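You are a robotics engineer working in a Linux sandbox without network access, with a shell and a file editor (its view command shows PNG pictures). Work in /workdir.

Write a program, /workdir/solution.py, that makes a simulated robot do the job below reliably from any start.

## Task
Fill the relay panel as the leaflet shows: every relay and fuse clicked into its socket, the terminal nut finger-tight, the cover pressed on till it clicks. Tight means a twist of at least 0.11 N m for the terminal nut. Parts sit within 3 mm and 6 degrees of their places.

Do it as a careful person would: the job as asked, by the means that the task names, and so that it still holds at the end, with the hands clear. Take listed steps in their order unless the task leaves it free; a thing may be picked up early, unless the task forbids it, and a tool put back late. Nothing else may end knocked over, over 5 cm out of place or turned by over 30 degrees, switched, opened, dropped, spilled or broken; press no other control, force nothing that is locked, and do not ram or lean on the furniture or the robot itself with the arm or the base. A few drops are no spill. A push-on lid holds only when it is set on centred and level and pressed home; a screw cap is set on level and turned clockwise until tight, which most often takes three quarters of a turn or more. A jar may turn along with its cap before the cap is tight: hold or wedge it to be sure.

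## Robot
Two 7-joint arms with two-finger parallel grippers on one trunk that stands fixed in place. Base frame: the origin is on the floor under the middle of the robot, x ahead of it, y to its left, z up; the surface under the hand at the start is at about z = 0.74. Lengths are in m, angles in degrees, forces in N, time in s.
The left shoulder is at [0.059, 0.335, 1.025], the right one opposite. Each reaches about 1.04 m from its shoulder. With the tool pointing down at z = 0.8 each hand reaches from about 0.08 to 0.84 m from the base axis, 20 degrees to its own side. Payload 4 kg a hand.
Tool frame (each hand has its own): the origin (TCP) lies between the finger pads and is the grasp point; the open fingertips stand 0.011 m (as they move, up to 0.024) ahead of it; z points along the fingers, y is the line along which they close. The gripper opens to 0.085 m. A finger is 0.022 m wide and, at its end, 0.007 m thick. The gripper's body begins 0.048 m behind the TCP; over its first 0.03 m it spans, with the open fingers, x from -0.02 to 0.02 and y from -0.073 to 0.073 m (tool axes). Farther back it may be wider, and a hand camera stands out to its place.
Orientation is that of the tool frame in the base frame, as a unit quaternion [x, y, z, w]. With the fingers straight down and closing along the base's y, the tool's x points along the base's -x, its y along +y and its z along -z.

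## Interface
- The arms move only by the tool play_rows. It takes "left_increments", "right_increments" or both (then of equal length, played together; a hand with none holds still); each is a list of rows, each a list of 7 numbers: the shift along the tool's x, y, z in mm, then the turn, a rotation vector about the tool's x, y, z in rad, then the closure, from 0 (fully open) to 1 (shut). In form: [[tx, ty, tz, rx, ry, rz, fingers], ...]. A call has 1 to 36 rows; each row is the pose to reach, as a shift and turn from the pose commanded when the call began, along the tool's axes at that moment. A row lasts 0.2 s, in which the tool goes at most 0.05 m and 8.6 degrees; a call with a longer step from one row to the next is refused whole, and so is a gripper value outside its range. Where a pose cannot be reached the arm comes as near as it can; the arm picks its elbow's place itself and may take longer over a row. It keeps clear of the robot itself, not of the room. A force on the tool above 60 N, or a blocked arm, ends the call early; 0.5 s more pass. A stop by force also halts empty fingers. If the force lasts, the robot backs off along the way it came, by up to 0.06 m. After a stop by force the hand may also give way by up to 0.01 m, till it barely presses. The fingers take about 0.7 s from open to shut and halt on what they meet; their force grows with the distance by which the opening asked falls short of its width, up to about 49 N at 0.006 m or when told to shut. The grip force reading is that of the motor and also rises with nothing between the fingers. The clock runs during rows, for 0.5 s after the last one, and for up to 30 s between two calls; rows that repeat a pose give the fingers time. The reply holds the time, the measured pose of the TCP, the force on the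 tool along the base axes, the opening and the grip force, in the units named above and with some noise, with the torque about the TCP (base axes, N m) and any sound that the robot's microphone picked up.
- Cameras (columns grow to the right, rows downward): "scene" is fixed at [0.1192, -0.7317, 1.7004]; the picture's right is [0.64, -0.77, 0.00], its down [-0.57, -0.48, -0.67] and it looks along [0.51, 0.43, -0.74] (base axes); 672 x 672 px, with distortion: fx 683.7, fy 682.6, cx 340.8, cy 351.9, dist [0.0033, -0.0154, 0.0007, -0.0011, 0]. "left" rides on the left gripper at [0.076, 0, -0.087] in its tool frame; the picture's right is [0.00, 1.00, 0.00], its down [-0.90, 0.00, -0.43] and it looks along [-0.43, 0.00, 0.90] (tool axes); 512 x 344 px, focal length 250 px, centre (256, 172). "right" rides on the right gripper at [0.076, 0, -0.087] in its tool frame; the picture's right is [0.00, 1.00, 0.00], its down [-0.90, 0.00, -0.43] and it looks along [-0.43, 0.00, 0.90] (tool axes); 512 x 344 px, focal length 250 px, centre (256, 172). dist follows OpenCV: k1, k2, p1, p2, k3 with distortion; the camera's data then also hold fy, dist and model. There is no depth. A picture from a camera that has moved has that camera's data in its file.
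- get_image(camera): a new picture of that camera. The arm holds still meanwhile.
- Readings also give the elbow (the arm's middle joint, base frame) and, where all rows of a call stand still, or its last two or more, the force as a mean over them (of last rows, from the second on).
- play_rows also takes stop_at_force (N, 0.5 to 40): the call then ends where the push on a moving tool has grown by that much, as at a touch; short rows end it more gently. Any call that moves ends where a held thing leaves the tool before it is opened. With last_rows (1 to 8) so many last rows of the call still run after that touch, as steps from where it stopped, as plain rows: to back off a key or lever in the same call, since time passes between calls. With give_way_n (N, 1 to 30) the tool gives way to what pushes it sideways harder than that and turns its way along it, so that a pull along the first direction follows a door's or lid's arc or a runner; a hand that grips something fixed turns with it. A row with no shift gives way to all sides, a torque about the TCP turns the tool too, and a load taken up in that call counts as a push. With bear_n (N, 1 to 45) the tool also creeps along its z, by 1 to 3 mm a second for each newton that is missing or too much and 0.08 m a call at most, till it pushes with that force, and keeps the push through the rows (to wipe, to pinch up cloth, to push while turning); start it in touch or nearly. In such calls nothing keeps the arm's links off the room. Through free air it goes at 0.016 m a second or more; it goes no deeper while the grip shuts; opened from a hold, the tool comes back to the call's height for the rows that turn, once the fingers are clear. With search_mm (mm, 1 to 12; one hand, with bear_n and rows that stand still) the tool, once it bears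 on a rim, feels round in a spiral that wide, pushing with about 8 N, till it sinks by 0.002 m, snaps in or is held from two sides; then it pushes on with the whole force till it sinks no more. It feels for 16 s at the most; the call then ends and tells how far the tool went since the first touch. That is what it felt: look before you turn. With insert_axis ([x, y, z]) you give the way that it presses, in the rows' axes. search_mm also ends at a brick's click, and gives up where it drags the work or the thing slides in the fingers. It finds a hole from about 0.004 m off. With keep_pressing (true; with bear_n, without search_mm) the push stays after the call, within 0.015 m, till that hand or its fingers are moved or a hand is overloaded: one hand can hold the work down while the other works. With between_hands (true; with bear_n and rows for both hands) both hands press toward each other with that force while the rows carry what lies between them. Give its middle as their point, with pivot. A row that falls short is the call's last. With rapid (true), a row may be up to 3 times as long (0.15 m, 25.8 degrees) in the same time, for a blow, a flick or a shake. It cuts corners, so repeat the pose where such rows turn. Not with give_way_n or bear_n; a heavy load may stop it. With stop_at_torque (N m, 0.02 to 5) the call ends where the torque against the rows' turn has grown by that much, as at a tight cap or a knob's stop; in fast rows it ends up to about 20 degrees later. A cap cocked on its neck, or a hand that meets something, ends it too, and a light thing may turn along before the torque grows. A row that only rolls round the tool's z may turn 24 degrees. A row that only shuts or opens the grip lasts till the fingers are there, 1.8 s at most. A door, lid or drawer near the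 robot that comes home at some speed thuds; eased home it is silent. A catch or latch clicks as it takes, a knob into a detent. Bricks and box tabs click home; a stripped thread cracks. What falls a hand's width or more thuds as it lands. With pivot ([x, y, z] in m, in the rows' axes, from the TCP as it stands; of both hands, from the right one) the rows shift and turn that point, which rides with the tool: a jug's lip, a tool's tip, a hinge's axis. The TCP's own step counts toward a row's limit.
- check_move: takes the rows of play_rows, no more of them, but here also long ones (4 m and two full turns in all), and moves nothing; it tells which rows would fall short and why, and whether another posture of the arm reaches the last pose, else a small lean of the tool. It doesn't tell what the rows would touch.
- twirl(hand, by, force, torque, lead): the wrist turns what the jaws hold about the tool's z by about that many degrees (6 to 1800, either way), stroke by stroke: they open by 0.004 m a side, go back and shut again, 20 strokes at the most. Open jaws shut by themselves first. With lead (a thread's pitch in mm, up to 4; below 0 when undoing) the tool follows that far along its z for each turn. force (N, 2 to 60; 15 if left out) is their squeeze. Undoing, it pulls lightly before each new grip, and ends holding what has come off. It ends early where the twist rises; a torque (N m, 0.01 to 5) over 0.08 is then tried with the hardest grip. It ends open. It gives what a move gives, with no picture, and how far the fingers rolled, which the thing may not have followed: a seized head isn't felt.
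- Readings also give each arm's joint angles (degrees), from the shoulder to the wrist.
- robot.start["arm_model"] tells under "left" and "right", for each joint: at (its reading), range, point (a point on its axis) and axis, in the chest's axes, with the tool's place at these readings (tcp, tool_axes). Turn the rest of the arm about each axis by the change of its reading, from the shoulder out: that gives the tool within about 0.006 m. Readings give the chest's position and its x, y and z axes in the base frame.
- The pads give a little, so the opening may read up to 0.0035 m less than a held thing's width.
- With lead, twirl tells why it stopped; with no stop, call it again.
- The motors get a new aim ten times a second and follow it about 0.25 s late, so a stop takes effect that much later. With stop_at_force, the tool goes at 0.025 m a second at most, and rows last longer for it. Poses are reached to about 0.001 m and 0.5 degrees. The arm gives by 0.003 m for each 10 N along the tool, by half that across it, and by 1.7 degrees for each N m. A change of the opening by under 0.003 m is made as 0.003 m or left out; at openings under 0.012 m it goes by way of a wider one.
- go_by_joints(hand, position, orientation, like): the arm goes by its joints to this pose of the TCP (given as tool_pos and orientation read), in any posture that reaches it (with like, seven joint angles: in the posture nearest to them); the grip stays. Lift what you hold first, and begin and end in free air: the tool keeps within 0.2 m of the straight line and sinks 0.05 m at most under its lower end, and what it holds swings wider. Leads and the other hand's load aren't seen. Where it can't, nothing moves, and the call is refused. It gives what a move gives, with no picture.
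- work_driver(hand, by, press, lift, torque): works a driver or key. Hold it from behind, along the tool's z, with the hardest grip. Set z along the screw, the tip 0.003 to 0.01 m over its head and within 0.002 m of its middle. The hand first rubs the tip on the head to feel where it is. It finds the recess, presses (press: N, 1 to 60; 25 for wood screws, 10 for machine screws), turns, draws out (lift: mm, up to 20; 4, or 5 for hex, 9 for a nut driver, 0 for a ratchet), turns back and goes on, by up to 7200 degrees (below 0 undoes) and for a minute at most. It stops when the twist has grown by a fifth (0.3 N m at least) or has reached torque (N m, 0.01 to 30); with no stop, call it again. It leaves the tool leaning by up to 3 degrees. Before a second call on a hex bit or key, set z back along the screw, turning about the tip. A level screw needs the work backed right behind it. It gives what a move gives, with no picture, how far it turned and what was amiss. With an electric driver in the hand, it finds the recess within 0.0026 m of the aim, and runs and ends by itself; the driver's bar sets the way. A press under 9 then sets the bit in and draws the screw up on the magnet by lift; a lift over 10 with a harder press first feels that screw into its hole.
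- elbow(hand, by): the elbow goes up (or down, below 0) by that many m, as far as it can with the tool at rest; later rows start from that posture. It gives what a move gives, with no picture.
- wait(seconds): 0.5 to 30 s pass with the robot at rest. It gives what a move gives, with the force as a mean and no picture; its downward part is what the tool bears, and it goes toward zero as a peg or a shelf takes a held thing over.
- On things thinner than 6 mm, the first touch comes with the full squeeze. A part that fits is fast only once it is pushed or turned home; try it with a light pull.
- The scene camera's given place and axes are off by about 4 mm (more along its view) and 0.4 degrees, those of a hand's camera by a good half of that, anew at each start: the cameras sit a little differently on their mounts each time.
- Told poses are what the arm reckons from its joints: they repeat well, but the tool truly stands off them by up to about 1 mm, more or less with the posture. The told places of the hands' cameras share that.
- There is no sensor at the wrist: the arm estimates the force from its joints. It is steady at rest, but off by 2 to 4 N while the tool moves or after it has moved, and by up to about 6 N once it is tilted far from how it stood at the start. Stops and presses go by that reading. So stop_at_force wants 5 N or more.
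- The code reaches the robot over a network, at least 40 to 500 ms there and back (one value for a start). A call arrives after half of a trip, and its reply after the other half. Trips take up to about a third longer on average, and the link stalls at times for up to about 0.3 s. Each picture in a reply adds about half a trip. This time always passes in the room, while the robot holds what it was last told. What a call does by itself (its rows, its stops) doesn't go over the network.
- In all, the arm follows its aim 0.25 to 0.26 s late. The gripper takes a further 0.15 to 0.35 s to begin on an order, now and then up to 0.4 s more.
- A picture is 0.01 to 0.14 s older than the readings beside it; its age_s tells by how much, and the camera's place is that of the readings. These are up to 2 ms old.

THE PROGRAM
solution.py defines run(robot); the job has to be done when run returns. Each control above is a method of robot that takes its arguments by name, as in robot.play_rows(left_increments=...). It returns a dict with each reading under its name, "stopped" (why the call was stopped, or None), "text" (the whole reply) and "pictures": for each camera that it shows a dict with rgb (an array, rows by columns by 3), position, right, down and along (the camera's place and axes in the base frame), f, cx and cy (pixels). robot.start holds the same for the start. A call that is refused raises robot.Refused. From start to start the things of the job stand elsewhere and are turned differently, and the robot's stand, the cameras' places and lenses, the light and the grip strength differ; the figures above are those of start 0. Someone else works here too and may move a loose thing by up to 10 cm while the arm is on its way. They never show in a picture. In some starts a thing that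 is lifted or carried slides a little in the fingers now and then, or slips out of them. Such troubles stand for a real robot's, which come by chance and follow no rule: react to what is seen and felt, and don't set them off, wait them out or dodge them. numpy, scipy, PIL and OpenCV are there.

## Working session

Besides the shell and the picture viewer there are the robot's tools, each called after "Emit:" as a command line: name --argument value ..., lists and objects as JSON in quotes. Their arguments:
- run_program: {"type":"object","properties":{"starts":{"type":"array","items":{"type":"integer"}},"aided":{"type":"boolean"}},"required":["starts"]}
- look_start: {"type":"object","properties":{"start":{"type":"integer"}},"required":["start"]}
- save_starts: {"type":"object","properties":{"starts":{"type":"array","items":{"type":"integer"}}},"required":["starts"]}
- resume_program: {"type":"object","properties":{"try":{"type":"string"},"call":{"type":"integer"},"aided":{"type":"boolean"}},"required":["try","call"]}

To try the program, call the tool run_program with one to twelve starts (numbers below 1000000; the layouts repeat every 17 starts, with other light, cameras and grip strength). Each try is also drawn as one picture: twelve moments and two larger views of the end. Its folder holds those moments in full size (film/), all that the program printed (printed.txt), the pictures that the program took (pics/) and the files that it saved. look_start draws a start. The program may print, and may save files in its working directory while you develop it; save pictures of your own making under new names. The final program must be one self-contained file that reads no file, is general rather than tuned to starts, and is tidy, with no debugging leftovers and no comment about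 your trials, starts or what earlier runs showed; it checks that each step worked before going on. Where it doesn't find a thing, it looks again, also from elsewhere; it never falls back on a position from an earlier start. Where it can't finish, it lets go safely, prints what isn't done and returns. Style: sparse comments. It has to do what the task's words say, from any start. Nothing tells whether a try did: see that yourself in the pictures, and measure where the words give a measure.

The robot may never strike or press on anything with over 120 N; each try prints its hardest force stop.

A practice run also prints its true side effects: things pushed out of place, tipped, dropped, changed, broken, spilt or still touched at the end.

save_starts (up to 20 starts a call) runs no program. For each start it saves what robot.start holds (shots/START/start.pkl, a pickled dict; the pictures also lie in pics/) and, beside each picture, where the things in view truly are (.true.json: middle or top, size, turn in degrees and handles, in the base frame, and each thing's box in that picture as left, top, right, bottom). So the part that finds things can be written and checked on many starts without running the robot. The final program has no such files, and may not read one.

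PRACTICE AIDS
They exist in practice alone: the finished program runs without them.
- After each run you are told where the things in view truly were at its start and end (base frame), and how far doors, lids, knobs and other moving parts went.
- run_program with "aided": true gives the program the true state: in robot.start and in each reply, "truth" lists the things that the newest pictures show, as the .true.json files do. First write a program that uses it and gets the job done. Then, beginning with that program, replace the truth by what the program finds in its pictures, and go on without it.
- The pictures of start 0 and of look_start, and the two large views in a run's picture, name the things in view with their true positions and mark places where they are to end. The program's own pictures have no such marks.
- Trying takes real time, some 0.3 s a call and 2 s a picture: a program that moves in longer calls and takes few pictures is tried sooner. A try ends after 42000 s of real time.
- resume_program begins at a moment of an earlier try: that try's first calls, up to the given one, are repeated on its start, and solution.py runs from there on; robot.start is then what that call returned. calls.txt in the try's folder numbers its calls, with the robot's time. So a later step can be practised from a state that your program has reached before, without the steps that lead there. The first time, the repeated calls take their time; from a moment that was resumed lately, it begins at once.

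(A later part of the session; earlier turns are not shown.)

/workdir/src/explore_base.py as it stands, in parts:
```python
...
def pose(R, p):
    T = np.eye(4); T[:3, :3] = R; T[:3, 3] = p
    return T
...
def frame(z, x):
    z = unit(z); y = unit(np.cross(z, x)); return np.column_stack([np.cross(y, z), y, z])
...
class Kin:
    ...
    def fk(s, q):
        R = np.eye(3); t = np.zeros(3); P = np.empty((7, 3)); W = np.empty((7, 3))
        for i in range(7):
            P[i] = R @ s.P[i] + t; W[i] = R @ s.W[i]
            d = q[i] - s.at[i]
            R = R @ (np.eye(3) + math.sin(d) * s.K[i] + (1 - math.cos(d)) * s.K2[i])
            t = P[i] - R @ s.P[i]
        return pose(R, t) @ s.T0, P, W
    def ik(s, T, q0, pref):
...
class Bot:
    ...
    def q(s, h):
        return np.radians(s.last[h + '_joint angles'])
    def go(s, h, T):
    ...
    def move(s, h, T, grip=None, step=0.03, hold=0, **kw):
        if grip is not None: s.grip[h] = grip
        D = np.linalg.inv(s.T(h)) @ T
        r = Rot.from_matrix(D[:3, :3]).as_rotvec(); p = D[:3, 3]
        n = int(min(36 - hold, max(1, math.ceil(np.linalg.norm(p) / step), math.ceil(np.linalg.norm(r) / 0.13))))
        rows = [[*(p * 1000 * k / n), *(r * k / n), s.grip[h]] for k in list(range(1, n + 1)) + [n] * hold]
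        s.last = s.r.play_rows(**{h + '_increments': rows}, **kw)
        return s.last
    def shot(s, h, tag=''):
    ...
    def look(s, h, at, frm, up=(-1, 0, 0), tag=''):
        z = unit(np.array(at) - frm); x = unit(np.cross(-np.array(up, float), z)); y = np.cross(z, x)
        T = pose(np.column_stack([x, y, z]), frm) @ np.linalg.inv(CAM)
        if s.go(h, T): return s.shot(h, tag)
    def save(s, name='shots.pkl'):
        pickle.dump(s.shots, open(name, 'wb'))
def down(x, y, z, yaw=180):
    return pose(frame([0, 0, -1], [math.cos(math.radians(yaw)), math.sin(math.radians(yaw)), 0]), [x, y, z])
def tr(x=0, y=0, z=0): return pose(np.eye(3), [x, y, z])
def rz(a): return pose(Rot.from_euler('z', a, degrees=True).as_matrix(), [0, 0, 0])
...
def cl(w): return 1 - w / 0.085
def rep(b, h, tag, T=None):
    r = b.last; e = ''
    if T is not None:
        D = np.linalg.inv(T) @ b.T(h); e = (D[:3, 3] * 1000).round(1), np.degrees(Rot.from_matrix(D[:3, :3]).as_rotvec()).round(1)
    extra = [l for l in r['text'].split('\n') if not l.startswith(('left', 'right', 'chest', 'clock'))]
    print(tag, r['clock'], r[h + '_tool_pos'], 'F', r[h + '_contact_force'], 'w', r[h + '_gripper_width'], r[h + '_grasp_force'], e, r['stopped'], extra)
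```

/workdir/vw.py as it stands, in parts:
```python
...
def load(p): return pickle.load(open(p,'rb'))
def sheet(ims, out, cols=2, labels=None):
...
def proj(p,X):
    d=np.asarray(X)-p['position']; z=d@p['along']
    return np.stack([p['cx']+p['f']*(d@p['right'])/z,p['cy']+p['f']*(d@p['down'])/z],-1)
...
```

View /workdir/v/a.png

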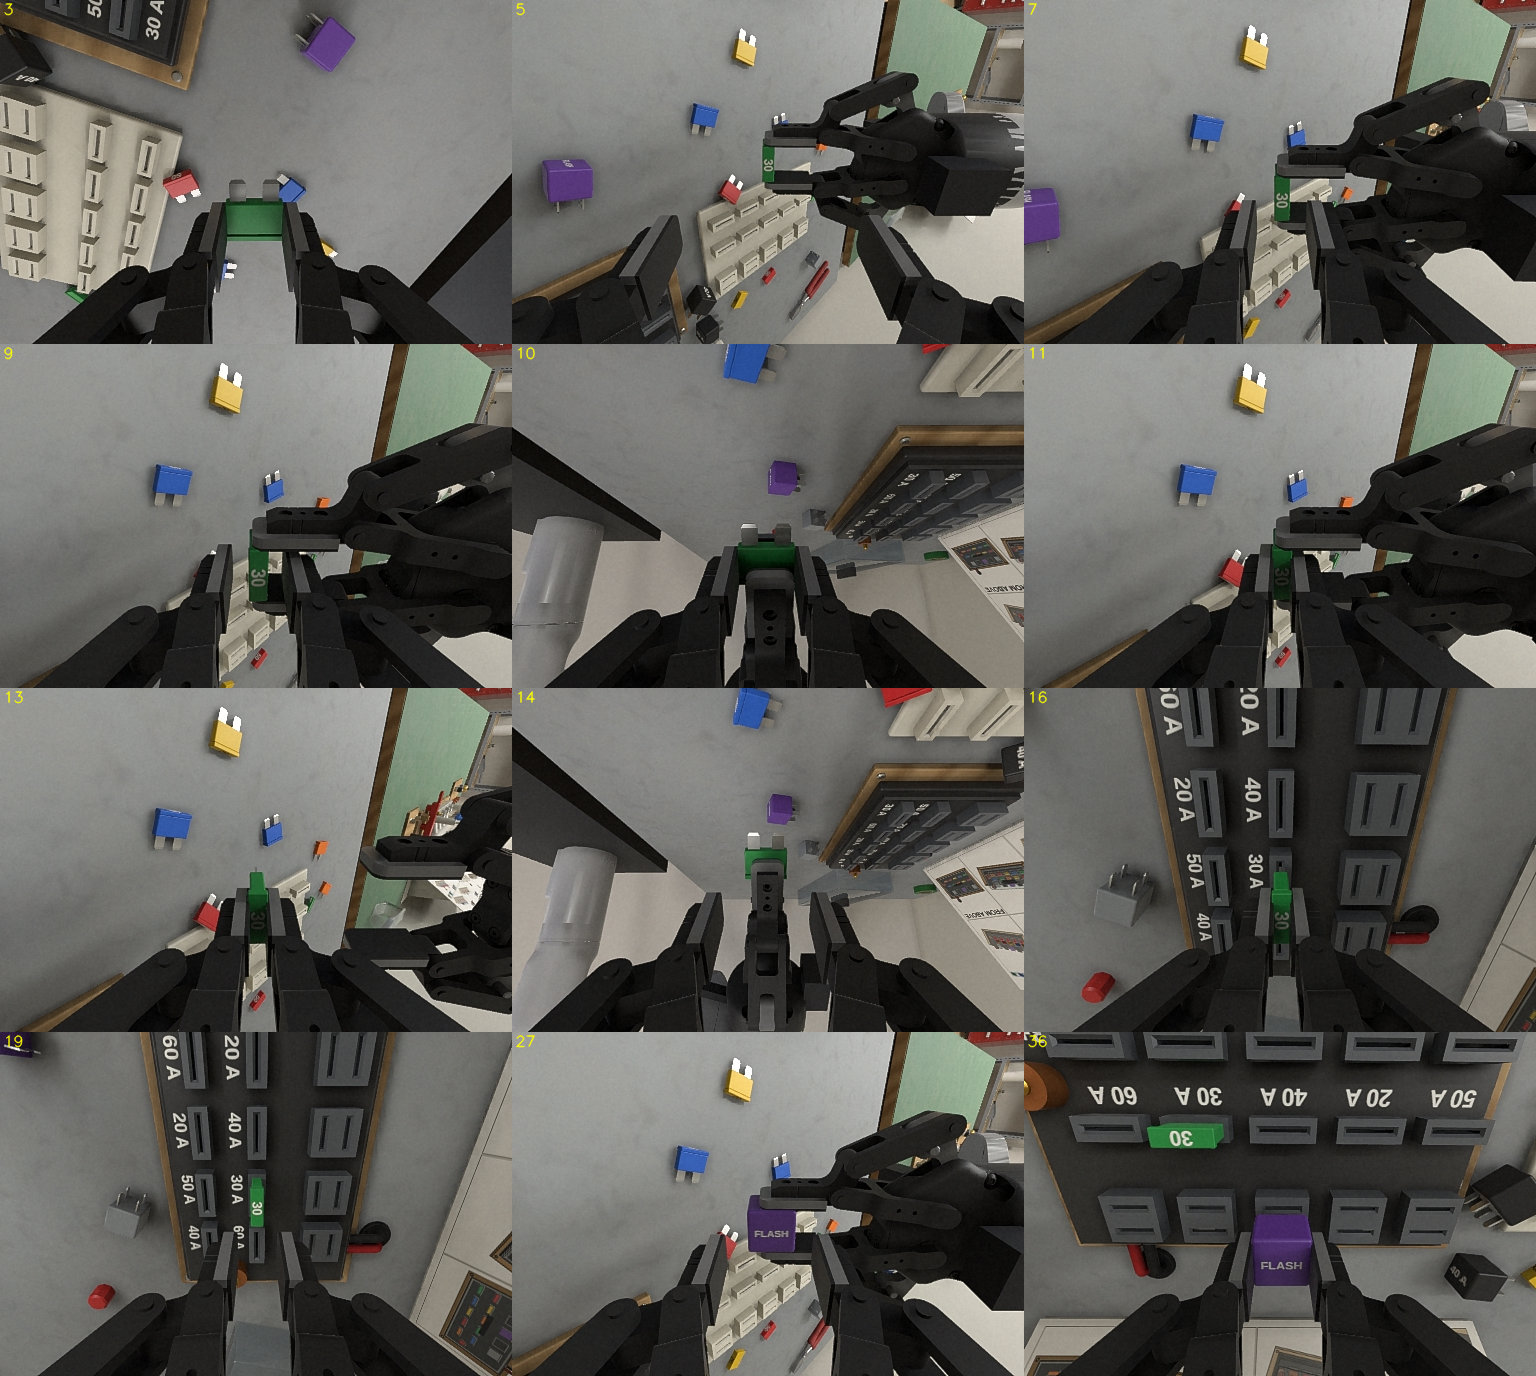

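```bash
cd /workdir && cat src/explore_base.py > solution.py; cat >> solution.py <<'EOF'

def rows_to(b, h, T):
    k = b.kin[h]; q0 = b.q(h); q1, e = k.ik(T, q0, k.at)
    n = 200; Ts = [k.fk(q0 + (q1 - q0) * s)[0] for s in np.linspace(0, 1, n)]
    A = np.linalg.inv(Ts[0]); C = np.linalg.inv(Ts[-1]) @ T; rows = []; last = Ts[0]
    for i, X in enumerate(Ts):
        D = np.linalg.inv(last) @ X
        if i == n - 1: X = T
        if i == n - 1 or np.linalg.norm(D[:3, 3]) > .04 or Rot.from_matrix(D[:3, :3]).magnitude() > .12:
            rows.append(X); last = X
    c = b.last['clock']; t = time.time()
    for i in range(0, len(rows), 18):
        A = np.linalg.inv(b.T(h))
        b.last = b.r.play_rows(**{h + '_increments': [[*((A @ X)[:3, 3] * 1000), *Rot.from_matrix((A @ X)[:3, :3]).as_rotvec(), b.grip[h]] for X in rows[i:i + 18]]})
    print('rows', h, len(rows), np.degrees(q1).round(), np.degrees(b.q(h)).round(), (np.linalg.inv(T) @ b.T(h))[:3, 3].round(4), round(b.last['clock'] - c, 1), round(time.time() - t, 1), b.last['stopped'])

def run(robot):
    b = Bot(robot)
    PAN = tr(.6131, -.2105, .74) @ rz(-.15)
    for yaw, w in [(0, .085), (0, .03), (90, .03), (90, .085), (90, .012), (-90, .03)]:
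        b.go('left', down(.45, .12, .93, yaw)); b.move('left', down(.45, .12, .93, yaw), cl(w), hold=4)
        for z in (.96, 1.1):
            b.look('right', (.45, .12, z - .07), (.45, -.13, z), up=(0, 0, -1), tag=f'g{yaw}_{w}')
    b.go('left', down(.4, .4, .95, 0))
    for T in [down(.42, -.2, .9, 0), pose(frame([0, 1, -1], [1, 0, 0]), [.42, -.03, .88]), down(.61, -.15, .87, 90), down(.4, -.3, .9, 150), pose(frame([0, 1, -1], [0, -1, -1]), [.42, -.03, .88]),
              down(.4, -.3, .9, -130), down(.7, -.1, .9, 0), down(.33, .05, .9, 60), down(.5, -.5, .9, -60), down(.42, -.2, .9, 0)]:
        rows_to(b, 'right', T)
    # nut
    N = down(.4392, -.3795, .7425 + .024, 174 - 180)
    b.go('right', N @ tr(z=-.1)); b.move('right', N @ tr(z=-.04), cl(.04)); b.shot('right', 'nut'); b.move('right', N @ tr(z=-.003), step=.01); b.move('right', b.T('right'), 1.); rep(b, 'right', 'nutgrip', N)
    b.move('right', N @ tr(z=-.12)); b.shot('right', 'nutheld')
    S = PAN @ down(-.020, -.112, .044 + .0055 + .024, 0)
    b.go('right', S @ tr(z=-.06)); b.shot('right', 'stud'); b.move('right', S @ tr(z=-.02)); b.move('right', S @ tr(z=-.02)); b.shot('right', 'stud')
    b.move('right', S @ tr(z=.0), step=.001, stop_at_force=6); rep(b, 'right', 'touch', S); b.shot('right', 'stud')
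    b.last = robot.play_rows(right_increments=[[0, 0, 0, 0, 0, 0, 1]] * 5, bear_n=8, search_mm=3); rep(b, 'right', 'search', S); b.shot('right', 'stud')
    for i in range(4):
        b.last = robot.twirl(hand='right', by=720, force=15, torque=0.16, lead=1.25); rep(b, 'right', 'twirl', S); print(b.last['right_wrist_torque'], b.q('right')); b.shot('right', 'stud')
        print([t for t in b.last['truth'] if 'nut' in t['name']])
    b.grip['right'] = cl(.04)
    b.move('right', b.T('right') @ tr(z=-.08)); b.shot('right', 'after')
    for x, y, z, yaw in [(.63, -.576, .92, 0), (.63, -.576, .92, 90), (.63, -.576, .92, -90), (.66, -.5, .9, 30), (.6, -.65, .9, -30)]:
        b.go('right', down(x, y, z, yaw)); b.move('right', down(x, y, z, yaw), 0., hold=3); b.shot('right', 'cover')
    b.look('right', (.63, -.576, .72), (.45, -.55, .93), up=(0, 0, -1), tag='cover')
    for at, frm in [((.6, -.2, .73), (.43, -.2, .9)), ((.6, -.32, .73), (.46, -.36, .9)), ((.6, -.3, .73), (.58, -.45, .9))]:
        b.look('right', at, frm, up=(0, 0, -1), tag='panel')
    b.save()
EOF
```

```text
(no output)
```

Emit:
run_program --starts '[0]' --aided true

```text
start 0: the program ran to its end; ended at 415 s after 98 calls; force stops 0; side effects: none; picture: runs/005_start0/film.png
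truly, at the start (base frame, m): grey panel relay middle [0.786, 0.255, 0.754], turned -151.0 degrees; black panel relay middle [0.662, -0.042, 0.757], turned -90.0 degrees; purple panel relay middle [0.441, -0.132, 0.754], turned -14.0 degrees; black panel relay middle [0.735, -0.028, 0.754], turned 83.0 degrees; grey panel relay middle [0.496, -0.269, 0.754], turned 67.0 degrees; green thirty amp fuse middle [0.599, 0.232, 0.75], turned 144.0 degrees; blue sixty amp fuse middle [0.412, 0.003, 0.744], turned -109.0 degrees; yellow twenty amp fuse middle [0.337, 0.069, 0.744], turned 70.0 degrees; red fifty amp fuse middle [0.744, 0.116, 0.744], turned -66.0 degrees; orange forty amp fuse middle [0.6, 0.291, 0.744], turned -126.0 degrees; red fifty amp fuse middle [0.511, 0.034, 0.748], turned 38.0 degrees; yellow twenty amp fuse middle [0.742, 0.043, 0.744], turned -41.0 degrees; orange forty amp fuse middle [0.507, 0.256, 0.744], turned -105.0 degrees; green thirty amp fuse middle [0.46, -0.04, 0.744], turned -160.0 degrees; blue sixty amp fuse middle [0.442, 0.134, 0.744], turned 96.0 degrees; terminal nut middle [0.439, -0.379, 0.749], turned 174.0 degrees
truly, at the end (base frame, m): grey panel relay middle [0.786, 0.255, 0.754], turned -151.0 degrees; black panel relay middle [0.662, -0.042, 0.757], turned -90.0 degrees; purple panel relay middle [0.441, -0.132, 0.754], turned -14.0 degrees; black panel relay middle [0.735, -0.028, 0.754], turned 83.0 degrees; grey panel relay middle [0.496, -0.269, 0.754], turned 67.0 degrees; green thirty amp fuse middle [0.599, 0.232, 0.75], turned 144.0 degrees; blue sixty amp fuse middle [0.412, 0.003, 0.744], turned -109.0 degrees; yellow twenty amp fuse middle [0.337, 0.069, 0.744], turned 70.0 degrees; red fifty amp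 fuse middle [0.744, 0.116, 0.744], turned -66.0 degrees; orange forty amp fuse middle [0.6, 0.291, 0.744], turned -126.0 degrees; red fifty amp fuse middle [0.511, 0.034, 0.748], turned 38.0 degrees; yellow twenty amp fuse middle [0.742, 0.043, 0.744], turned -41.0 degrees; orange forty amp fuse middle [0.507, 0.256, 0.744], turned -105.0 degrees; green thirty amp fuse middle [0.46, -0.04, 0.744], turned -160.0 degrees; blue sixty amp fuse middle [0.442, 0.134, 0.744], turned 96.0 degrees; terminal nut middle [0.592, -0.322, 0.794], turned -172.0 degrees
d: 720.0', 'strokes: 5']
[0.33, 0.25, 0.08] [ 0.47298423  0.88837259  0.8115781   1.52367244 -0.69115038  1.03672558
 -2.66511777]
shot 20 0.6 
[{'name': 'terminal nut', 'centre': [0.592, -0.322, 0.794], 'size': [0.022, 0.022, 0.019], 'yaw': -159.0, 'tilt': 0, 'foot_top_z': [0.784, 0.803]}]
twirl 334.4 [0.5918, -0.3218, 0.8151] F [0.0, 0.1, -0.8] w 0.0316 0.1 (array([-1. , -0.6, -1.6]), array([-1. ,  0. , 13.4])) the twist at the wrist rose to the torque asked for ['fingers rolled: 2.0', 'strokes: 2', 'stopped: the twist at the wrist rose to the torque asked for']
[0.17, 0.13, -0.08] [ 0.05759587  0.76794487  0.05759587  1.50621914 -0.0296706   0.8709193
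 -0.23212879]
shot 21 0.6 
[{'name': 'terminal nut', 'centre': [0.592, -0.322, 0.794], 'size': [0.022, 0.022, 0.019], 'yaw': -172.0, 'tilt': 0, 'foot_top_z': [0.784, 0.803]}]
shot 22 0.3 
go right [ 0.63  -0.576  0.92 ] ik 0.0 [-36.  52. -32.  54.  25.  79.  10.] [-35.  52. -30.  54.  23.  79.  11.] err [-0.2  1.   0.9] [-0.23  0.23  0.  ] None dt 3.4 1.6
shot 23 0.4 
go right [ 0.63  -0.576  0.92 ] ik 0.0 [-36.  52. -32.  54.  25.  79. 100.] [-36.  52. -32.  54.  25.  79. 100.] err [-1.  -0.5  0.5] [0.08 0.08 0.  ] None dt 5.5 2.3
shot 24 0.3 
go right [ 0.63  -0.576  0.92 ] ik 0.0 [-36.  52. -32.  54.  25.  79. -80.] [-35.  52. -28.  54.  22.  79. -78.] err [-0.2 -0.4  0.3] [ 0.  0. -0.] None dt 10.7 4.8
shot 25 0.3 
go right [ 0.66 -0.5   0.9 ] ik 0.0 [-29.  54. -33.  55.  27.  77.  32.] [-28.  54. -32.  55.  26.  77.  32.] err [ 0.1 -0.3 -0.3] [-0.06  0.22  0.02] None dt 6.5 3.0
shot 26 0.3 
go right [ 0.6  -0.65  0.9 ] ik 0.0 [-42.  54. -31.  54.  25.  77. -12.] [-42.  53. -28.  54.  23.  77. -12.] err [-0.1 -0.5  0.6] [-0.14 -0.08 -0.27] None dt 3.1 1.5
shot 27 0.3 
go right [ 0.545 -0.564  0.866] ik 0.0 [ -46.   36.  -26.   99.   18.   34. -176.] [ -42.   35.  -19.   99.   11.   33. -170.] err [-0.3  0.2 -0.2] [-0.16 -0.06  0.03] None dt 8.8 3.9
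shot 28 0.6 
go right [ 0.531 -0.2    0.843] ik 0.0 [ -5.  35. -35. 114.  60.  30. 107.] [ -5.  35. -35. 114.  60.  31. 106.] err [-0.3 -0.  -0.1] [-0.21  0.08  0.15] None dt 14.9 7.0
shot 29 0.3 
go right [ 0.552 -0.334  0.836] ik 0.0 [-25.  36. -30. 109.  29.  27. 172.] [-26.  36. -32. 110.  32.  27. 169.] err [-0.3 -0.2 -0.5] [-0.19  0.21 -0.15] None dt 4.1 1.9
shot 30 0.4 
go right [ 0.593 -0.354  0.838] ik 0.0 [-30.  48. -33.  85.  10.  52. -96.] [-29.  47. -30.  85.   7.  52. -94.] err [-0.1 -0.2  0.1] [-0.21  0.15  0.08] None dt 14.2 6.9
shot 31 0.6
```

```bash
cd /workdir; grep -v -e '^shot' -e '^go ' runs/005_start0/printed.txt | cut -c1-330 | head -32; python3 -c "
from vw import *
S=load('runs/005_start0/shots.pkl')
def side(i,res=0.0004):
    p=S[i];T=p['T']['left'];c=T[:3,3]
    xs=np.arange(-.12,.12,res);zs=np.arange(.26,-.04,-res)
    Z,X=np.meshgrid(zs,xs,indexing='ij')
    uv=proj(p,np.stack([c[0]+X,np.full_like(X,c[1]),c[2]+Z],-1)).astype(np.float32)
    im=cv2.remap(p['rgb'],uv[...,0],uv[...,1],cv2.INTER_CUBIC); im=(255*(im/255.)**.6).astype(np.uint8)
    for v in np.arange(-.12,.26,.02):
        col=(255,0,0) if abs(v)<1e-6 else (0,200,255)
        for w in np.arange(-.12,.26,.02): cv2.circle(im,(int((v+.12)/res),int((.26-w)/res)),1,(255,0,0) if abs(w)<1e-6 else col,-1)
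    return im
ix=[2,3,4,6,8,5]
sheet([side(i,.0005 ) for i in ix],'v/a.png',3,[S[i]['tag'] for i in ix])
"
```

```text
rows right 15 [-10.  26. -40. 110.  22.  51. -41.] [ -9.  26. -39. 110.  21.  51. -41.] [-0.0007 -0.0009 -0.0001] 3.6 1.6 None
rows right 7 [-23.  47. -54. 119. -26.  16.   9.] [-27.  52. -62. 119.   5.  15. -20.] [-0.0004  0.0004  0.0002] 2.0 1.1 None
rows right 14 [  0.  51. -37.  71.  30.  68.  52.] [ -6.  57. -54.  70.  44.  74.  44.] [-0.0018 -0.0002  0.0002] 3.5 1.5 None
rows right 9 [-24.  20. -36. 117.  16.  47. 128.] [-47.  45. -84. 117.  50.  66.  91.] [ 0.0015 -0.0002  0.0016] 2.6 1.4 None
rows right 33 [-24.  47. -55. 119. -21.  16. -86.] [-17.  41. -42. 119. -50.  23. -59.] [ 0.0006 -0.0008 -0.0004] 7.8 3.6 None
rows right 9 [ -24.   20.  -36.  117.   16.   47. -152.] [  10.   16.    7.  119.   -3.   46. -132.] [ 0.0004  0.0007 -0.0008] 2.5 1.3 None
rows right 19 [ 11.  64. -38.  32.  33.  89. -30.] [ 14.  62. -23.  34.  20.  86. -27.] [-0.0004  0.0003 -0.0004] 5.1 2.6 None
rows right 11 [ 26.  38. -47.  94.  31.  61. -22.] [ 29.  36. -41.  94.  27.  60. -18.] [-0.0006  0.0002  0.0018] 3.5 1.7 None
rows right 17 [-40.  34. -29.  93.  19.  58. -55.] [-27.  31.  -8.  94.   5.  55. -43.] [ 0.0007 -0.0002  0.0025] 4.1 2.1 None
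rows right 9 [-10.  26. -40. 110.  22.  51. -41.] [ -1.  24. -28. 110.  14.  50. -34.] [-0.0007  0.0003 -0.0002] 3.1 1.5 None
nutgrip 120.1 [0.4386, -0.3797, 0.7697] F [0.8, -0.7, -0.3] w 0.022 48.8 (array([-0.6,  0.3, -3.2]), array([ 0.2, -0.2,  0.1])) None []
touch 129.9 [0.5924, -0.3224, 0.8216] F [0.3, 0.1, -0.9] w 0.022 48.9 (array([-0.4, -0. , -8.1]), array([ 0.1, -0.3, -0.1])) stopped in row 17 (right hand): the force on the tool changed by as much as was asked; the commanded pose now lies on the row's line, as far along as the tool got ["stopped in row 17 (right hand): the forc
search 147.2 [0.5921, -0.3223, 0.8211] F [-7.1, -4.5, 8.5] w 0.022 48.3 (array([-0.7, -0.1, -7.6]), array([0.1, 0.3, 0.3])) None ['the right tool went since the first touch: [-0.0003, 0.0, -0.0005]']
twirl 195.8 [0.5917, -0.322, 0.8193] F [-0.2, 0.1, -0.9] w 0.0328 0.1 (array([-1.1, -0.4, -5.8]), array([  -0.7,   -0.5, -178.3])) None ['fingers rolled: 720.0', 'strokes: 5']
[0.07, 0.07, -0.09] [ 0.4415683   0.85695666  0.75572757  1.53414441 -0.65275314  1.00880031
 -2.6790804 ]
[{'name': 'terminal nut', 'centre': [0.592, -0.322, 0.799], 'size': [0.022, 0.022, 0.019], 'yaw': -178.0, 'tilt': 0, 'foot_top_z': [0.789, 0.808]}]
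twirl 254.7 [0.5924, -0.3221, 0.8168] F [-0.2, -0.6, -0.3] w 0.0324 0.1 (array([-0.4, -0.3, -3.3]), array([  -0.4,   -2. , -178. ])) None ['fingers rolled: 720.0', 'strokes: 5']
[0.26, 0.09, -0.17] [ 0.47298423  0.87964594  0.80110613  1.53065375 -0.67718775  1.02101761
 -2.67733507]
[{'name': 'terminal nut', 'centre': [0.592, -0.322, 0.796], 'size': [0.022, 0.022, 0.019], 'yaw': -174.0, 'tilt': 0, 'foot_top_z': [0.787, 0.806]}]
twirl 313.1 [0.5917, -0.3219, 0.815] F [1.2, -1.5, -0.2] w 0.0324 0.1 (array([-1.1, -0.5, -1.5]), array([   0.2,   -1.6, -178.1])) None ['fingers rolled: 720.0', 'strokes: 5']
[0.33, 0.25, 0.08] [ 0.47298423  0.88837259  0.8115781   1.52367244 -0.69115038  1.03672558
 -2.66511777]
[{'name': 'terminal nut', 'centre': [0.592, -0.322, 0.794], 'size': [0.022, 0.022, 0.019], 'yaw': -159.0, 'tilt': 0, 'foot_top_z': [0.784, 0.803]}]
twirl 334.4 [0.5918, -0.3218, 0.8151] F [0.0, 0.1, -0.8] w 0.0316 0.1 (array([-1. , -0.6, -1.6]), array([-1. ,  0. , 13.4])) the twist at the wrist rose to the torque asked for ['fingers rolled: 2.0', 'strokes: 2', 'stopped: the twist at the wrist rose to the torque asked for']
[0.17, 0.13, -0.08] [ 0.05759587  0.76794487  0.05759587  1.50621914 -0.0296706   0.8709193
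 -0.23212879]
[{'name': 'terminal nut', 'centre': [0.592, -0.322, 0.794], 'size': [0.022, 0.022, 0.019], 'yaw': -172.0, 'tilt': 0, 'foot_top_z': [0.784, 0.803]}]
```

View /workdir/v/a.png

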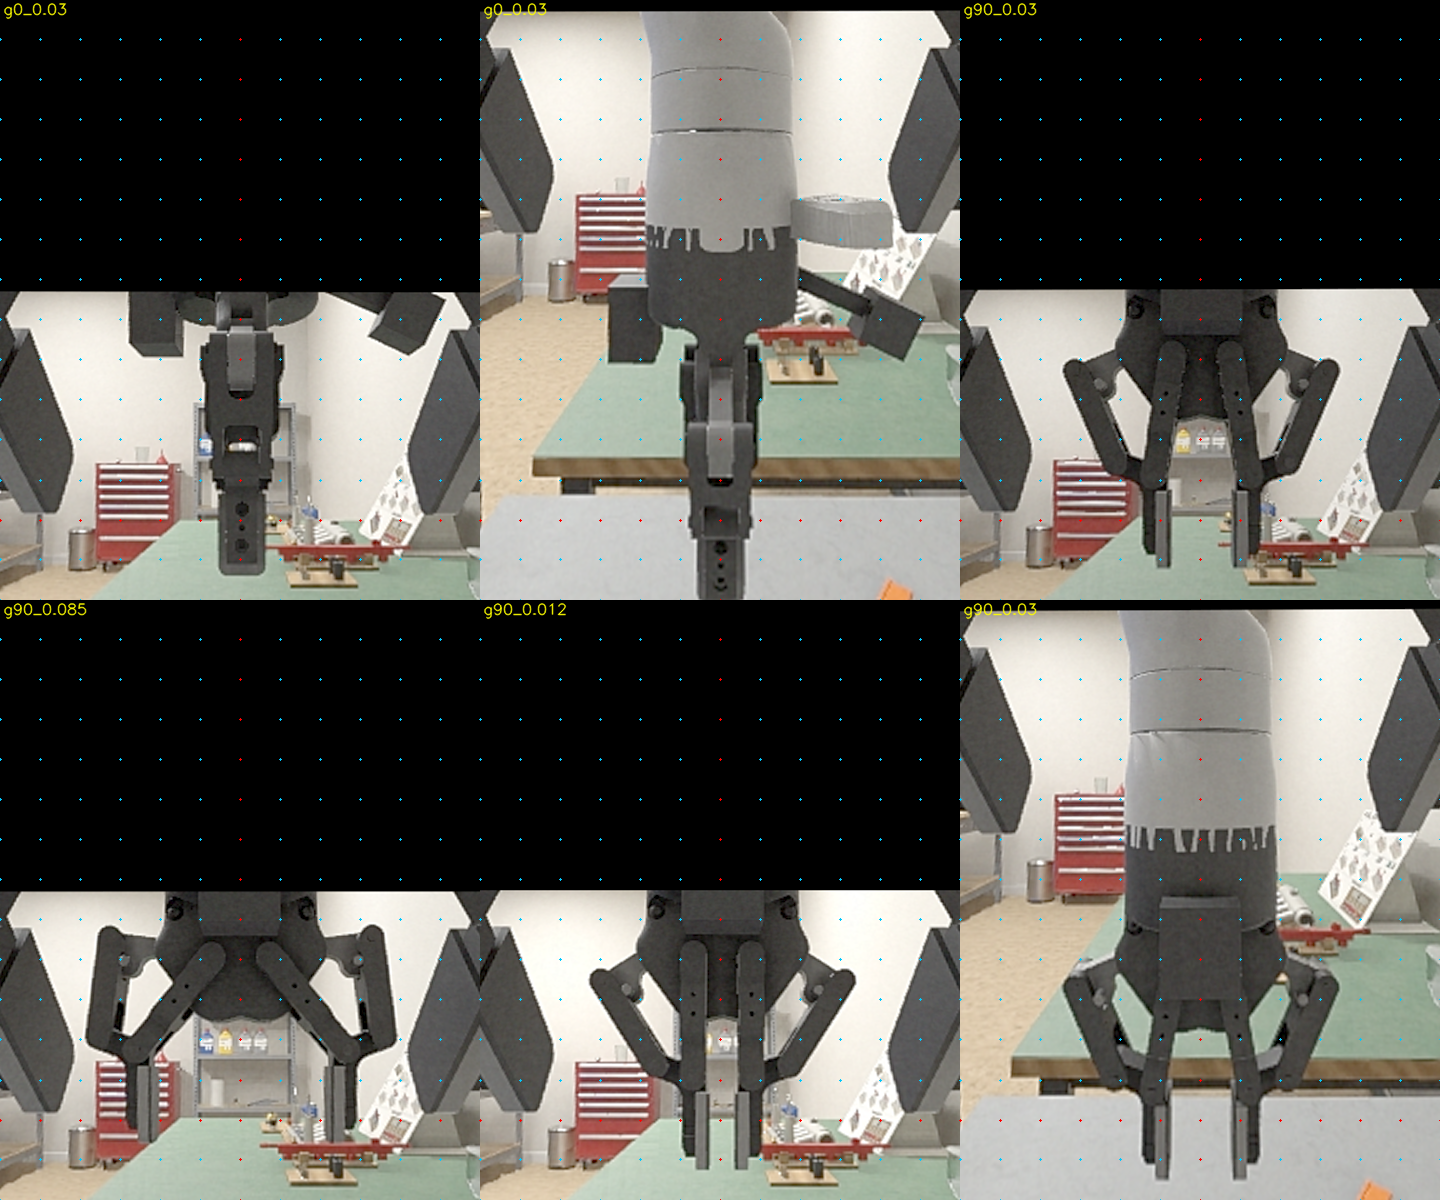

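```bash
cd /workdir && cat > src/a_geometry.py <<'EOF'
"""Fills the relay panel: relays, middle fuse row, front fuse row, terminal nut, cover.

A lying part is picked by one hand, taken over from its top by the other, and pressed into its socket.
Lengths are in metres. A part's frame has its origin on the seating face, z away from the blades, x along them.
"""
import itertools
import math
from dataclasses import dataclass, field

import cv2
import numpy as np
from scipy import ndimage
from scipy.spatial.transform import Rotation

MM = 1e-3
UP = np.array([0.0, 0.0, 1.0])
SIDES = ("left", "right")


# ---------------------------------------------------------------- geometry

def pose(R=None, p=(0, 0, 0)):
    T = np.eye(4)
    if R is not None:
        T[:3, :3] = R
    T[:3, 3] = p
    return T


def shift(x=0.0, y=0.0, z=0.0):
    return pose(p=(x, y, z))


def turn(axis, degrees):
    return pose(Rotation.from_euler(axis, degrees, degrees=True).as_matrix())


def twist(v):
    return pose(Rotation.from_rotvec(v[3:6]).as_matrix(), v[:3])


def untwist(T):
    return np.r_[T[:3, 3], Rotation.from_matrix(T[:3, :3]).as_rotvec()]


def inv(T):
    return pose(T[:3, :3].T, -T[:3, :3].T @ T[:3, 3])


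def apply(T, points):
    return np.asarray(points) @ T[:3, :3].T + T[:3, 3]


def unit(v):
    v = np.asarray(v, float)
    return v / (np.linalg.norm(v, axis=-1, keepdims=True) + 1e-12)


def axes(z, x):
    """Rotation with this z axis and its x axis as near to x as can be."""
    z = unit(z)
    y = unit(np.cross(z, x))
    return np.column_stack([np.cross(y, z), y, z])


def heading(degrees):
    return np.array([math.cos(math.radians(degrees)), math.sin(math.radians(degrees)), 0.0])


def bearing(v):
    return math.degrees(math.atan2(v[1], v[0]))


def angle(a, b):
    return math.degrees(math.acos(np.clip(unit(a) @ unit(b), -1, 1)))


def gap(A, B):
    """Distance and angle (degrees) between two poses."""
    v = untwist(inv(A) @ B)
    return np.linalg.norm(v[:3]), math.degrees(np.linalg.norm(v[3:]))


def downward(p, yaw):
    return pose(axes(-UP, heading(yaw)), p)


def box(x, y, z):
    """Box as [low corner, high corner] from extents in mm; a single number is a half width."""
    return np.array([(-e, e) if np.isscalar(e) else sorted(e) for e in (x, y, z)], float).T * MM


def corners(b):
    return np.array(list(itertools.product(*b.T)))


def skin(b, step):
    """Points over the surface of a box."""
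    lines = [np.linspace(lo, hi, max(2, math.ceil((hi - lo) / step) + 1)) for lo, hi in b.T]
    points = np.stack(np.meshgrid(*lines, indexing="ij"), -1).reshape(-1, 3)
    return points[((points == b[0]) | (points == b[1])).any(1)]


def hidden(points, eye, boxes, inset=0.5 * MM):
    """Which points lie behind or in one of the boxes, seen from the eye."""
    if len(boxes) == 0 or len(points) == 0:
        return np.zeros(len(points), bool)
    boxes = np.asarray(boxes)
    inset = np.minimum(inset, 0.3 * (boxes[:, 1] - boxes[:, 0]))
    ray = 1 / (eye - points + 1e-12)[:, None]
    a = (boxes[:, 0] + inset - points[:, None]) * ray
    b = (boxes[:, 1] - inset - points[:, None]) * ray
    enter, leave = np.minimum(a, b).max(2), np.maximum(a, b).min(2)
    return ((leave > enter) & (leave > 0) & (enter < 1)).any(1)


# ---------------------------------------------------------------- the hand's shape

OPEN = 85 * MM
CAMERA_AT = np.array([76, 0, -87]) * MM
CAMERA_AXES = axes([-0.4305, 0, 0.9026], [0, 1, 0])
HAND_BOXES = [box(20, 76, (-100, -48)), box(40, 43, (-310, -95)), box((-56, -30), 19, (-122, -80)),
              box((68, 102), 16, (-120, -79)), box((38, 70), 8, (-128, -100)), box((36, 90), 46, (-163, -136))]


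def tip(width):
    """How far the fingertips stand ahead of the TCP at this opening."""
    return math.sqrt(0.0570 ** 2 - (width / 2 - 0.005) ** 2) - 0.0326


def finger_boxes(width):
    w, t = width / 2 / MM, tip(width) / MM
    out = []
    for s in (-1, 1):
        out += [box(11, (s * w, s * (w + 7)), (t - 38, t)), box(7.5, (s * w, s * (w + 13.5)), (t - 40, t - 6)),
                box(15, (s * w, s * (w + 16)), (t - 50, t - 37)), box(19.5, (s * 0.7 * w, s * (w + 33)), (t - 72, t - 43))]
    return out
EOF
cat > src/b_arm.py <<'EOF'


# ---------------------------------------------------------------- arms

class Trouble(Exception):
    """A step did not work; the caller may try again."""


class Arm:
    def __init__(self, start, side):
        model = start["arm_model"][side]
        chest = pose(np.array(start["chest axes"], float).T, start["chest position"])
        self.side = side
        self.sign = 1 if side == "left" else -1
        self.zero = np.radians(model["at"])
        self.limits = np.radians(model["range"]) + np.radians([4, -4])
        self.limits[3, 0] = math.radians(16)
        self.points = apply(chest, model["point"])
        self.axes = unit(np.array(model["axis"]) @ chest[:3, :3].T)
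        self.tool = chest @ pose(Rotation.from_matrix(np.array(model["tool_axes"]).T).as_matrix(), model["tcp"])
        self.skew = np.array([np.cross(np.eye(3), w) for w in self.axes])
        self.shoulder = self.points[1]
        self.read(start)
        self.aim = self.T.copy()
        self.closure = 0.0
        self.load = None
        self.mount = np.eye(4)

    def read(self, reply):
        s = self.side
        self.T = pose(Rotation.from_quat(reply[s + "_orientation"]).as_matrix(), reply[s + "_tool_pos"])
        self.q = np.radians(reply[s + "_joint angles"])
        self.width = reply[s + "_gripper_width"]
        self.force = np.array(reply[s + "_contact_force"])

    def forward(self, q):
        """Tool pose, and the joints' places and axes."""
        d = (q - self.zero)[:, None, None]
        steps = np.eye(3) + np.sin(d) * self.skew + (1 - np.cos(d)) * (self.skew @ self.skew)
        R, t = np.eye(3), np.zeros(3)
        places, directions = np.empty((7, 3)), np.empty((7, 3))
        for i in range(7):
            places[i], directions[i] = R @ self.points[i] + t, R @ self.axes[i]
            R = R @ steps[i]
            t = places[i] - R @ self.points[i]
        return pose(R, t) @ self.tool, places, directions

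    def solve(self, T, seed=None):
        """Joint angles for a tool pose, elbow up or else nearest to the seed; None if out of reach."""
        wrist = T[:3, 3] - 0.3095 * T[:3, 2]
        if not 0.3 < np.linalg.norm(wrist - self.shoulder) < 0.728:
            return None
        if seed is not None:
            return self.descend(T, seed, None)
        swing = -self.sign * bearing(wrist - self.shoulder)
        for elbow in (-30, 0, -60):
            rest = np.radians([swing - 0.6 * elbow * 0.7, 40, elbow, 85, 10, 60, 0])
            rest[6] = 0.0
            D = inv(self.forward(rest)[0]) @ T
            roll = math.atan2(D[1, 0] - D[0, 1], D[0, 0] + D[1, 1])
            rest[6] = roll * np.sign(self.axes[6] @ self.tool[:3, 2])
            q = self.descend(T, rest, rest[2])
            if q is not None:
                return q
        return None

    def descend(self, T, q, elbow):
        q = np.array(q, float)
        for i in range(30):
            F, places, directions = self.forward(q)
            error = np.r_[T[:3, 3] - F[:3, 3], 0.3 * cv2.Rodrigues(T[:3, :3] @ F[:3, :3].T)[0].ravel()]
            if np.linalg.norm(error) < 2e-4:
                if elbow is not None:
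                    q[6] = (q[6] + np.pi) % (2 * np.pi) - np.pi
                return q if ((q > self.limits[:, 0]) & (q < self.limits[:, 1])).all() else None
            J = np.vstack([np.cross(directions, F[:3, 3] - places).T, 0.3 * directions.T])
            if elbow is not None:
                J, error = np.vstack([J, 0.1 * np.eye(7)[2]]), np.r_[error, 0.1 * (elbow - q[2])]
            step = J.T @ np.linalg.solve(J @ J.T + 1e-5 * np.eye(len(J)), error)
            q += step * min(1.0, 0.5 / max(1e-9, np.abs(step).max()))
            q[3] = max(q[3], 0.15)
        return None
EOF
cat > src/c_rig.py <<'EOF'


class Rig:
    """The robot's controls, in terms of tool poses in the base frame."""

    def __init__(self, robot):
        self.robot = robot
        self.arms = [Arm(robot.start, side) for side in SIDES]
        self.left, self.right = self.arms
        self.reply = robot.start

    def other(self, arm):
        return self.right if arm is self.left else self.left

    def call(self, name, **arguments):
        try:
            self.reply = getattr(self.robot, name)(**arguments)
        except self.robot.Refused as refusal:
            raise Trouble(f"{name} was refused: {refusal}")
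        for arm in self.arms:
            arm.read(self.reply)
        return self.reply

    def heard(self):
        return " ".join(line for line in self.reply["text"].splitlines() if line.startswith("heard"))

    def play(self, arm, poses, **options):
        """Plays these poses as rows; tells why the call stopped, or None."""
        rows = []
        for T in poses:
            v = untwist(inv(arm.aim) @ T)
            rows.append([*(v[:3] / MM).tolist(), *v[3:].tolist(), arm.closure])
        stopped = self.call("play_rows", **{arm.side + "_increments": rows}, **options)["stopped"]
        distance, degrees = gap(arm.T, poses[-1])
        arm.aim = arm.T.copy() if stopped or distance > 5 * MM or degrees > 2 else poses[-1].copy()
        return stopped

    def line(self, arm, T, step=0.04, **options):
        """Moves straight to a pose; tells why it stopped, or None."""
        start, v = arm.aim.copy(), untwist(inv(arm.aim) @ T)
        n = max(1, math.ceil(np.linalg.norm(v[:3]) / step), math.ceil(np.linalg.norm(v[3:]) / 0.13))
        poses = [start @ twist(v * k / n) for k in range(1, n + 1)]
        for i in range(0, n, 18):
            stopped = self.play(arm, poses[i:i + 18], **options)
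            if stopped:
                return stopped
        return None

    def move(self, arm, T, step=0.04, **options):
        stopped = self.line(arm, T, step, **options)
        if stopped or gap(arm.T, T)[0] > 6 * MM:
            raise Trouble(f"the {arm.side} hand did not get there ({stopped})")

    def grip(self, arm, width):
        arm.closure = float(np.clip(1 - width / OPEN, 0, 1))
        self.play(arm, [arm.aim])

    def roll(self, arm, degrees):
        while abs(degrees) > 1:
            part = float(np.clip(degrees, -170, 170))
            n = math.ceil(abs(part) / 22)
            self.play(arm, [arm.aim @ turn("z", part * k / n) for k in range(1, n + 1)])
            degrees -= part

    def swing(self, arm, T, q):
        """Goes by the joints to a pose, in the posture q."""
        reply = self.call("go_by_joints", hand=arm.side, position=T[:3, 3].tolist(), like=np.degrees(q).tolist(),
                          orientation=Rotation.from_matrix(T[:3, :3]).as_quat().tolist())
        if reply["stopped"] or gap(arm.T, T)[0] > 6 * MM:
            arm.aim = arm.T.copy()
            raise Trouble(f"the {arm.side} hand did not get there ({reply['stopped']})")
        arm.aim = T.copy()
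EOF
cat > src/dev_survey.py <<'EOF'

import pickle, time
def sighting(eye, yaw, lean=0.0, toward=0.0):
    R = Rotation.from_rotvec(np.cross(heading(toward), UP) * math.radians(lean)).as_matrix() @ axes(-UP, heading(yaw))
    return pose(R, np.array(eye) - R @ CAMERA_AT)

def survey_poses(arm):
    s = arm.sign
    return [sighting((x, s * y, z), s * yaw, lean, s * toward) for x, y, z, yaw, lean, toward in [
        (.40, .40, 1.08, -170, 0, 0), (.38, .12, 1.08, -170, 0, 0), (.56, .05, 1.05, -150, 25, 0), (.58, .36, 1.07, -170, 25, 0),
        (.56, .42, 1.08, -90, 0, 0), (.56, .22, 1.08, -90, 0, 0), (.56, .02, 1.08, -90, 0, 0),
        (.52, .08, 1.08, 0, 0, 0), (.54, .40, 1.08, 0, 0, 0), (.58, .36, 1.08, 90, 0, 0), (.56, .14, 1.0, 90, 0, 0)]]

def run(robot):
    rig = Rig(robot); shots = []; t0 = time.time()
    def park(arm):
        T = downward((.30, arm.sign * .55, 1.0), -arm.sign * 135); rig.swing(arm, T, arm.solve(T))
    park(rig.left)
    for arm in (rig.right, rig.left):
        for T in survey_poses(arm):
            q = arm.solve(T)
            if q is None: print('no ik', arm.side, T[:3, 3]); continue
            rig.swing(arm, T, q)
            r = robot.get_image(camera=arm.side); p = dict(r['pictures'][arm.side])
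            p.update(cam=arm.side, truth=r.get('truth'), T={a.side: a.T for a in rig.arms}, q={a.side: a.q for a in rig.arms}, width={a.side: a.width for a in rig.arms})
            shots.append(p)
        park(arm)
    pickle.dump(shots, open('shots.pkl', 'wb')); print(time.time() - t0)
EOF
cat src/a_geometry.py src/b_arm.py src/c_rig.py src/dev_survey.py > solution.py
python3 - <<'EOF'
import pickle,time,numpy as np
from solution import *
st=pickle.load(open('shots/0/start.pkl','rb'))
for side in SIDES:
    a=Arm(st,side); t=time.time()
    print(gap(a.forward(a.q)[0],a.T), np.linalg.norm(a.points[5]-a.tool[:3,3]), tip(.085),tip(.03),tip(0))
    for T in survey_poses(a)+[downward((.30, a.sign * .55, 1.0), -a.sign * 135)]:
        q=a.solve(T); print(side,T[:3,3].round(2),None if q is None else np.degrees(q).round())
    print(time.time()-t)
EOF
```

```text
(np.float64(0.00020758175315361391), 0.06925516583423427) 0.3095002584813138 0.010327264063762553 0.023515951386392807 0.024180278266313568
left [0.47 0.41 0.99] [-33.  21. -30.  94.  11.  68. 171.]
left [0.45 0.13 0.99] [  6.  24. -30.  90.  12.  69. 132.]
left [0.66 0.09 1.  ] [ 11.  36. -30.  75.  37.  56. 100.]
left [0.68 0.37 1.02] [-23.  31. -30.  79.  20.  49. 160.]
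left [0.56 0.5  0.99] [-35.  35. -30.  72.  17.  77.  96.]
left [0.56 0.3  0.99] [-14.  32. -30.  78.  16.  75.  73.]
left [0.56 0.1  0.99] [ 10.  39. -30.  66.  19.  80.  52.]
left [0.44 0.08 0.99] [ 13.  26. -30.  87.  13.  71. -45.]
left [0.46 0.4  0.99] [-32.  20. -30.  96.  10.  67.  -0.]
left [0.58 0.28 0.99] [ -12.   35.  -30.   73.   17.   77. -108.]
left [0.56 0.06 0.91] [  13.   45.  -30.   71.   22.   70. -133.]
left [0.3  0.55 1.  ] [-94.  13. -60. 108.  12.  66. 164.]
0.017320632934570312
(np.float64(0.00030393005915237186), 0.0490574607889676) 0.309500468497222 0.010327264063762553 0.023515951386392807 0.024180278266313568
right [ 0.47 -0.41  0.99] [-33.  21. -30.  94.  11.  68. 171.]
right [ 0.45 -0.13  0.99] [  6.  24. -30.  90.  12.  69. 132.]
right [ 0.66 -0.09  1.  ] [ 11.  36. -30.  75.  37.  56. 100.]
right [ 0.68 -0.37  1.02] [-23.  31. -30.  79.  20.  49. 160.]
right [ 0.56 -0.5   0.99] [-35.  35. -30.  72.  17.  77.  96.]
right [ 0.56 -0.3   0.99] [-14.  32. -30.  78.  16.  75.  73.]
right [ 0.56 -0.1   0.99] [ 10.  39. -30.  66.  19.  80.  52.]
right [ 0.44 -0.08  0.99] [ 13.  26. -30.  87.  13.  71. -45.]
right [ 0.46 -0.4   0.99] [-32.  20. -30.  96.  10.  67.  -0.]
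right [ 0.58 -0.28  0.99] [ -12.   35.  -30.   73.   17.   77. -108.]
right [ 0.56 -0.06  0.91] [  13.   45.  -30.   71.   22.   70. -133.]
right [ 0.3  -0.55  1.  ] [-94.  13. -60. 108.  12.  66. 164.]
0.015665769577026367
```

```bash
cd /workdir && sed -i 's/-arm.sign \* 135/-arm.sign * 60/' src/dev_survey.py && cat src/a_geometry.py src/b_arm.py src/c_rig.py src/dev_survey.py > solution.py
```

```text
(no output)
```

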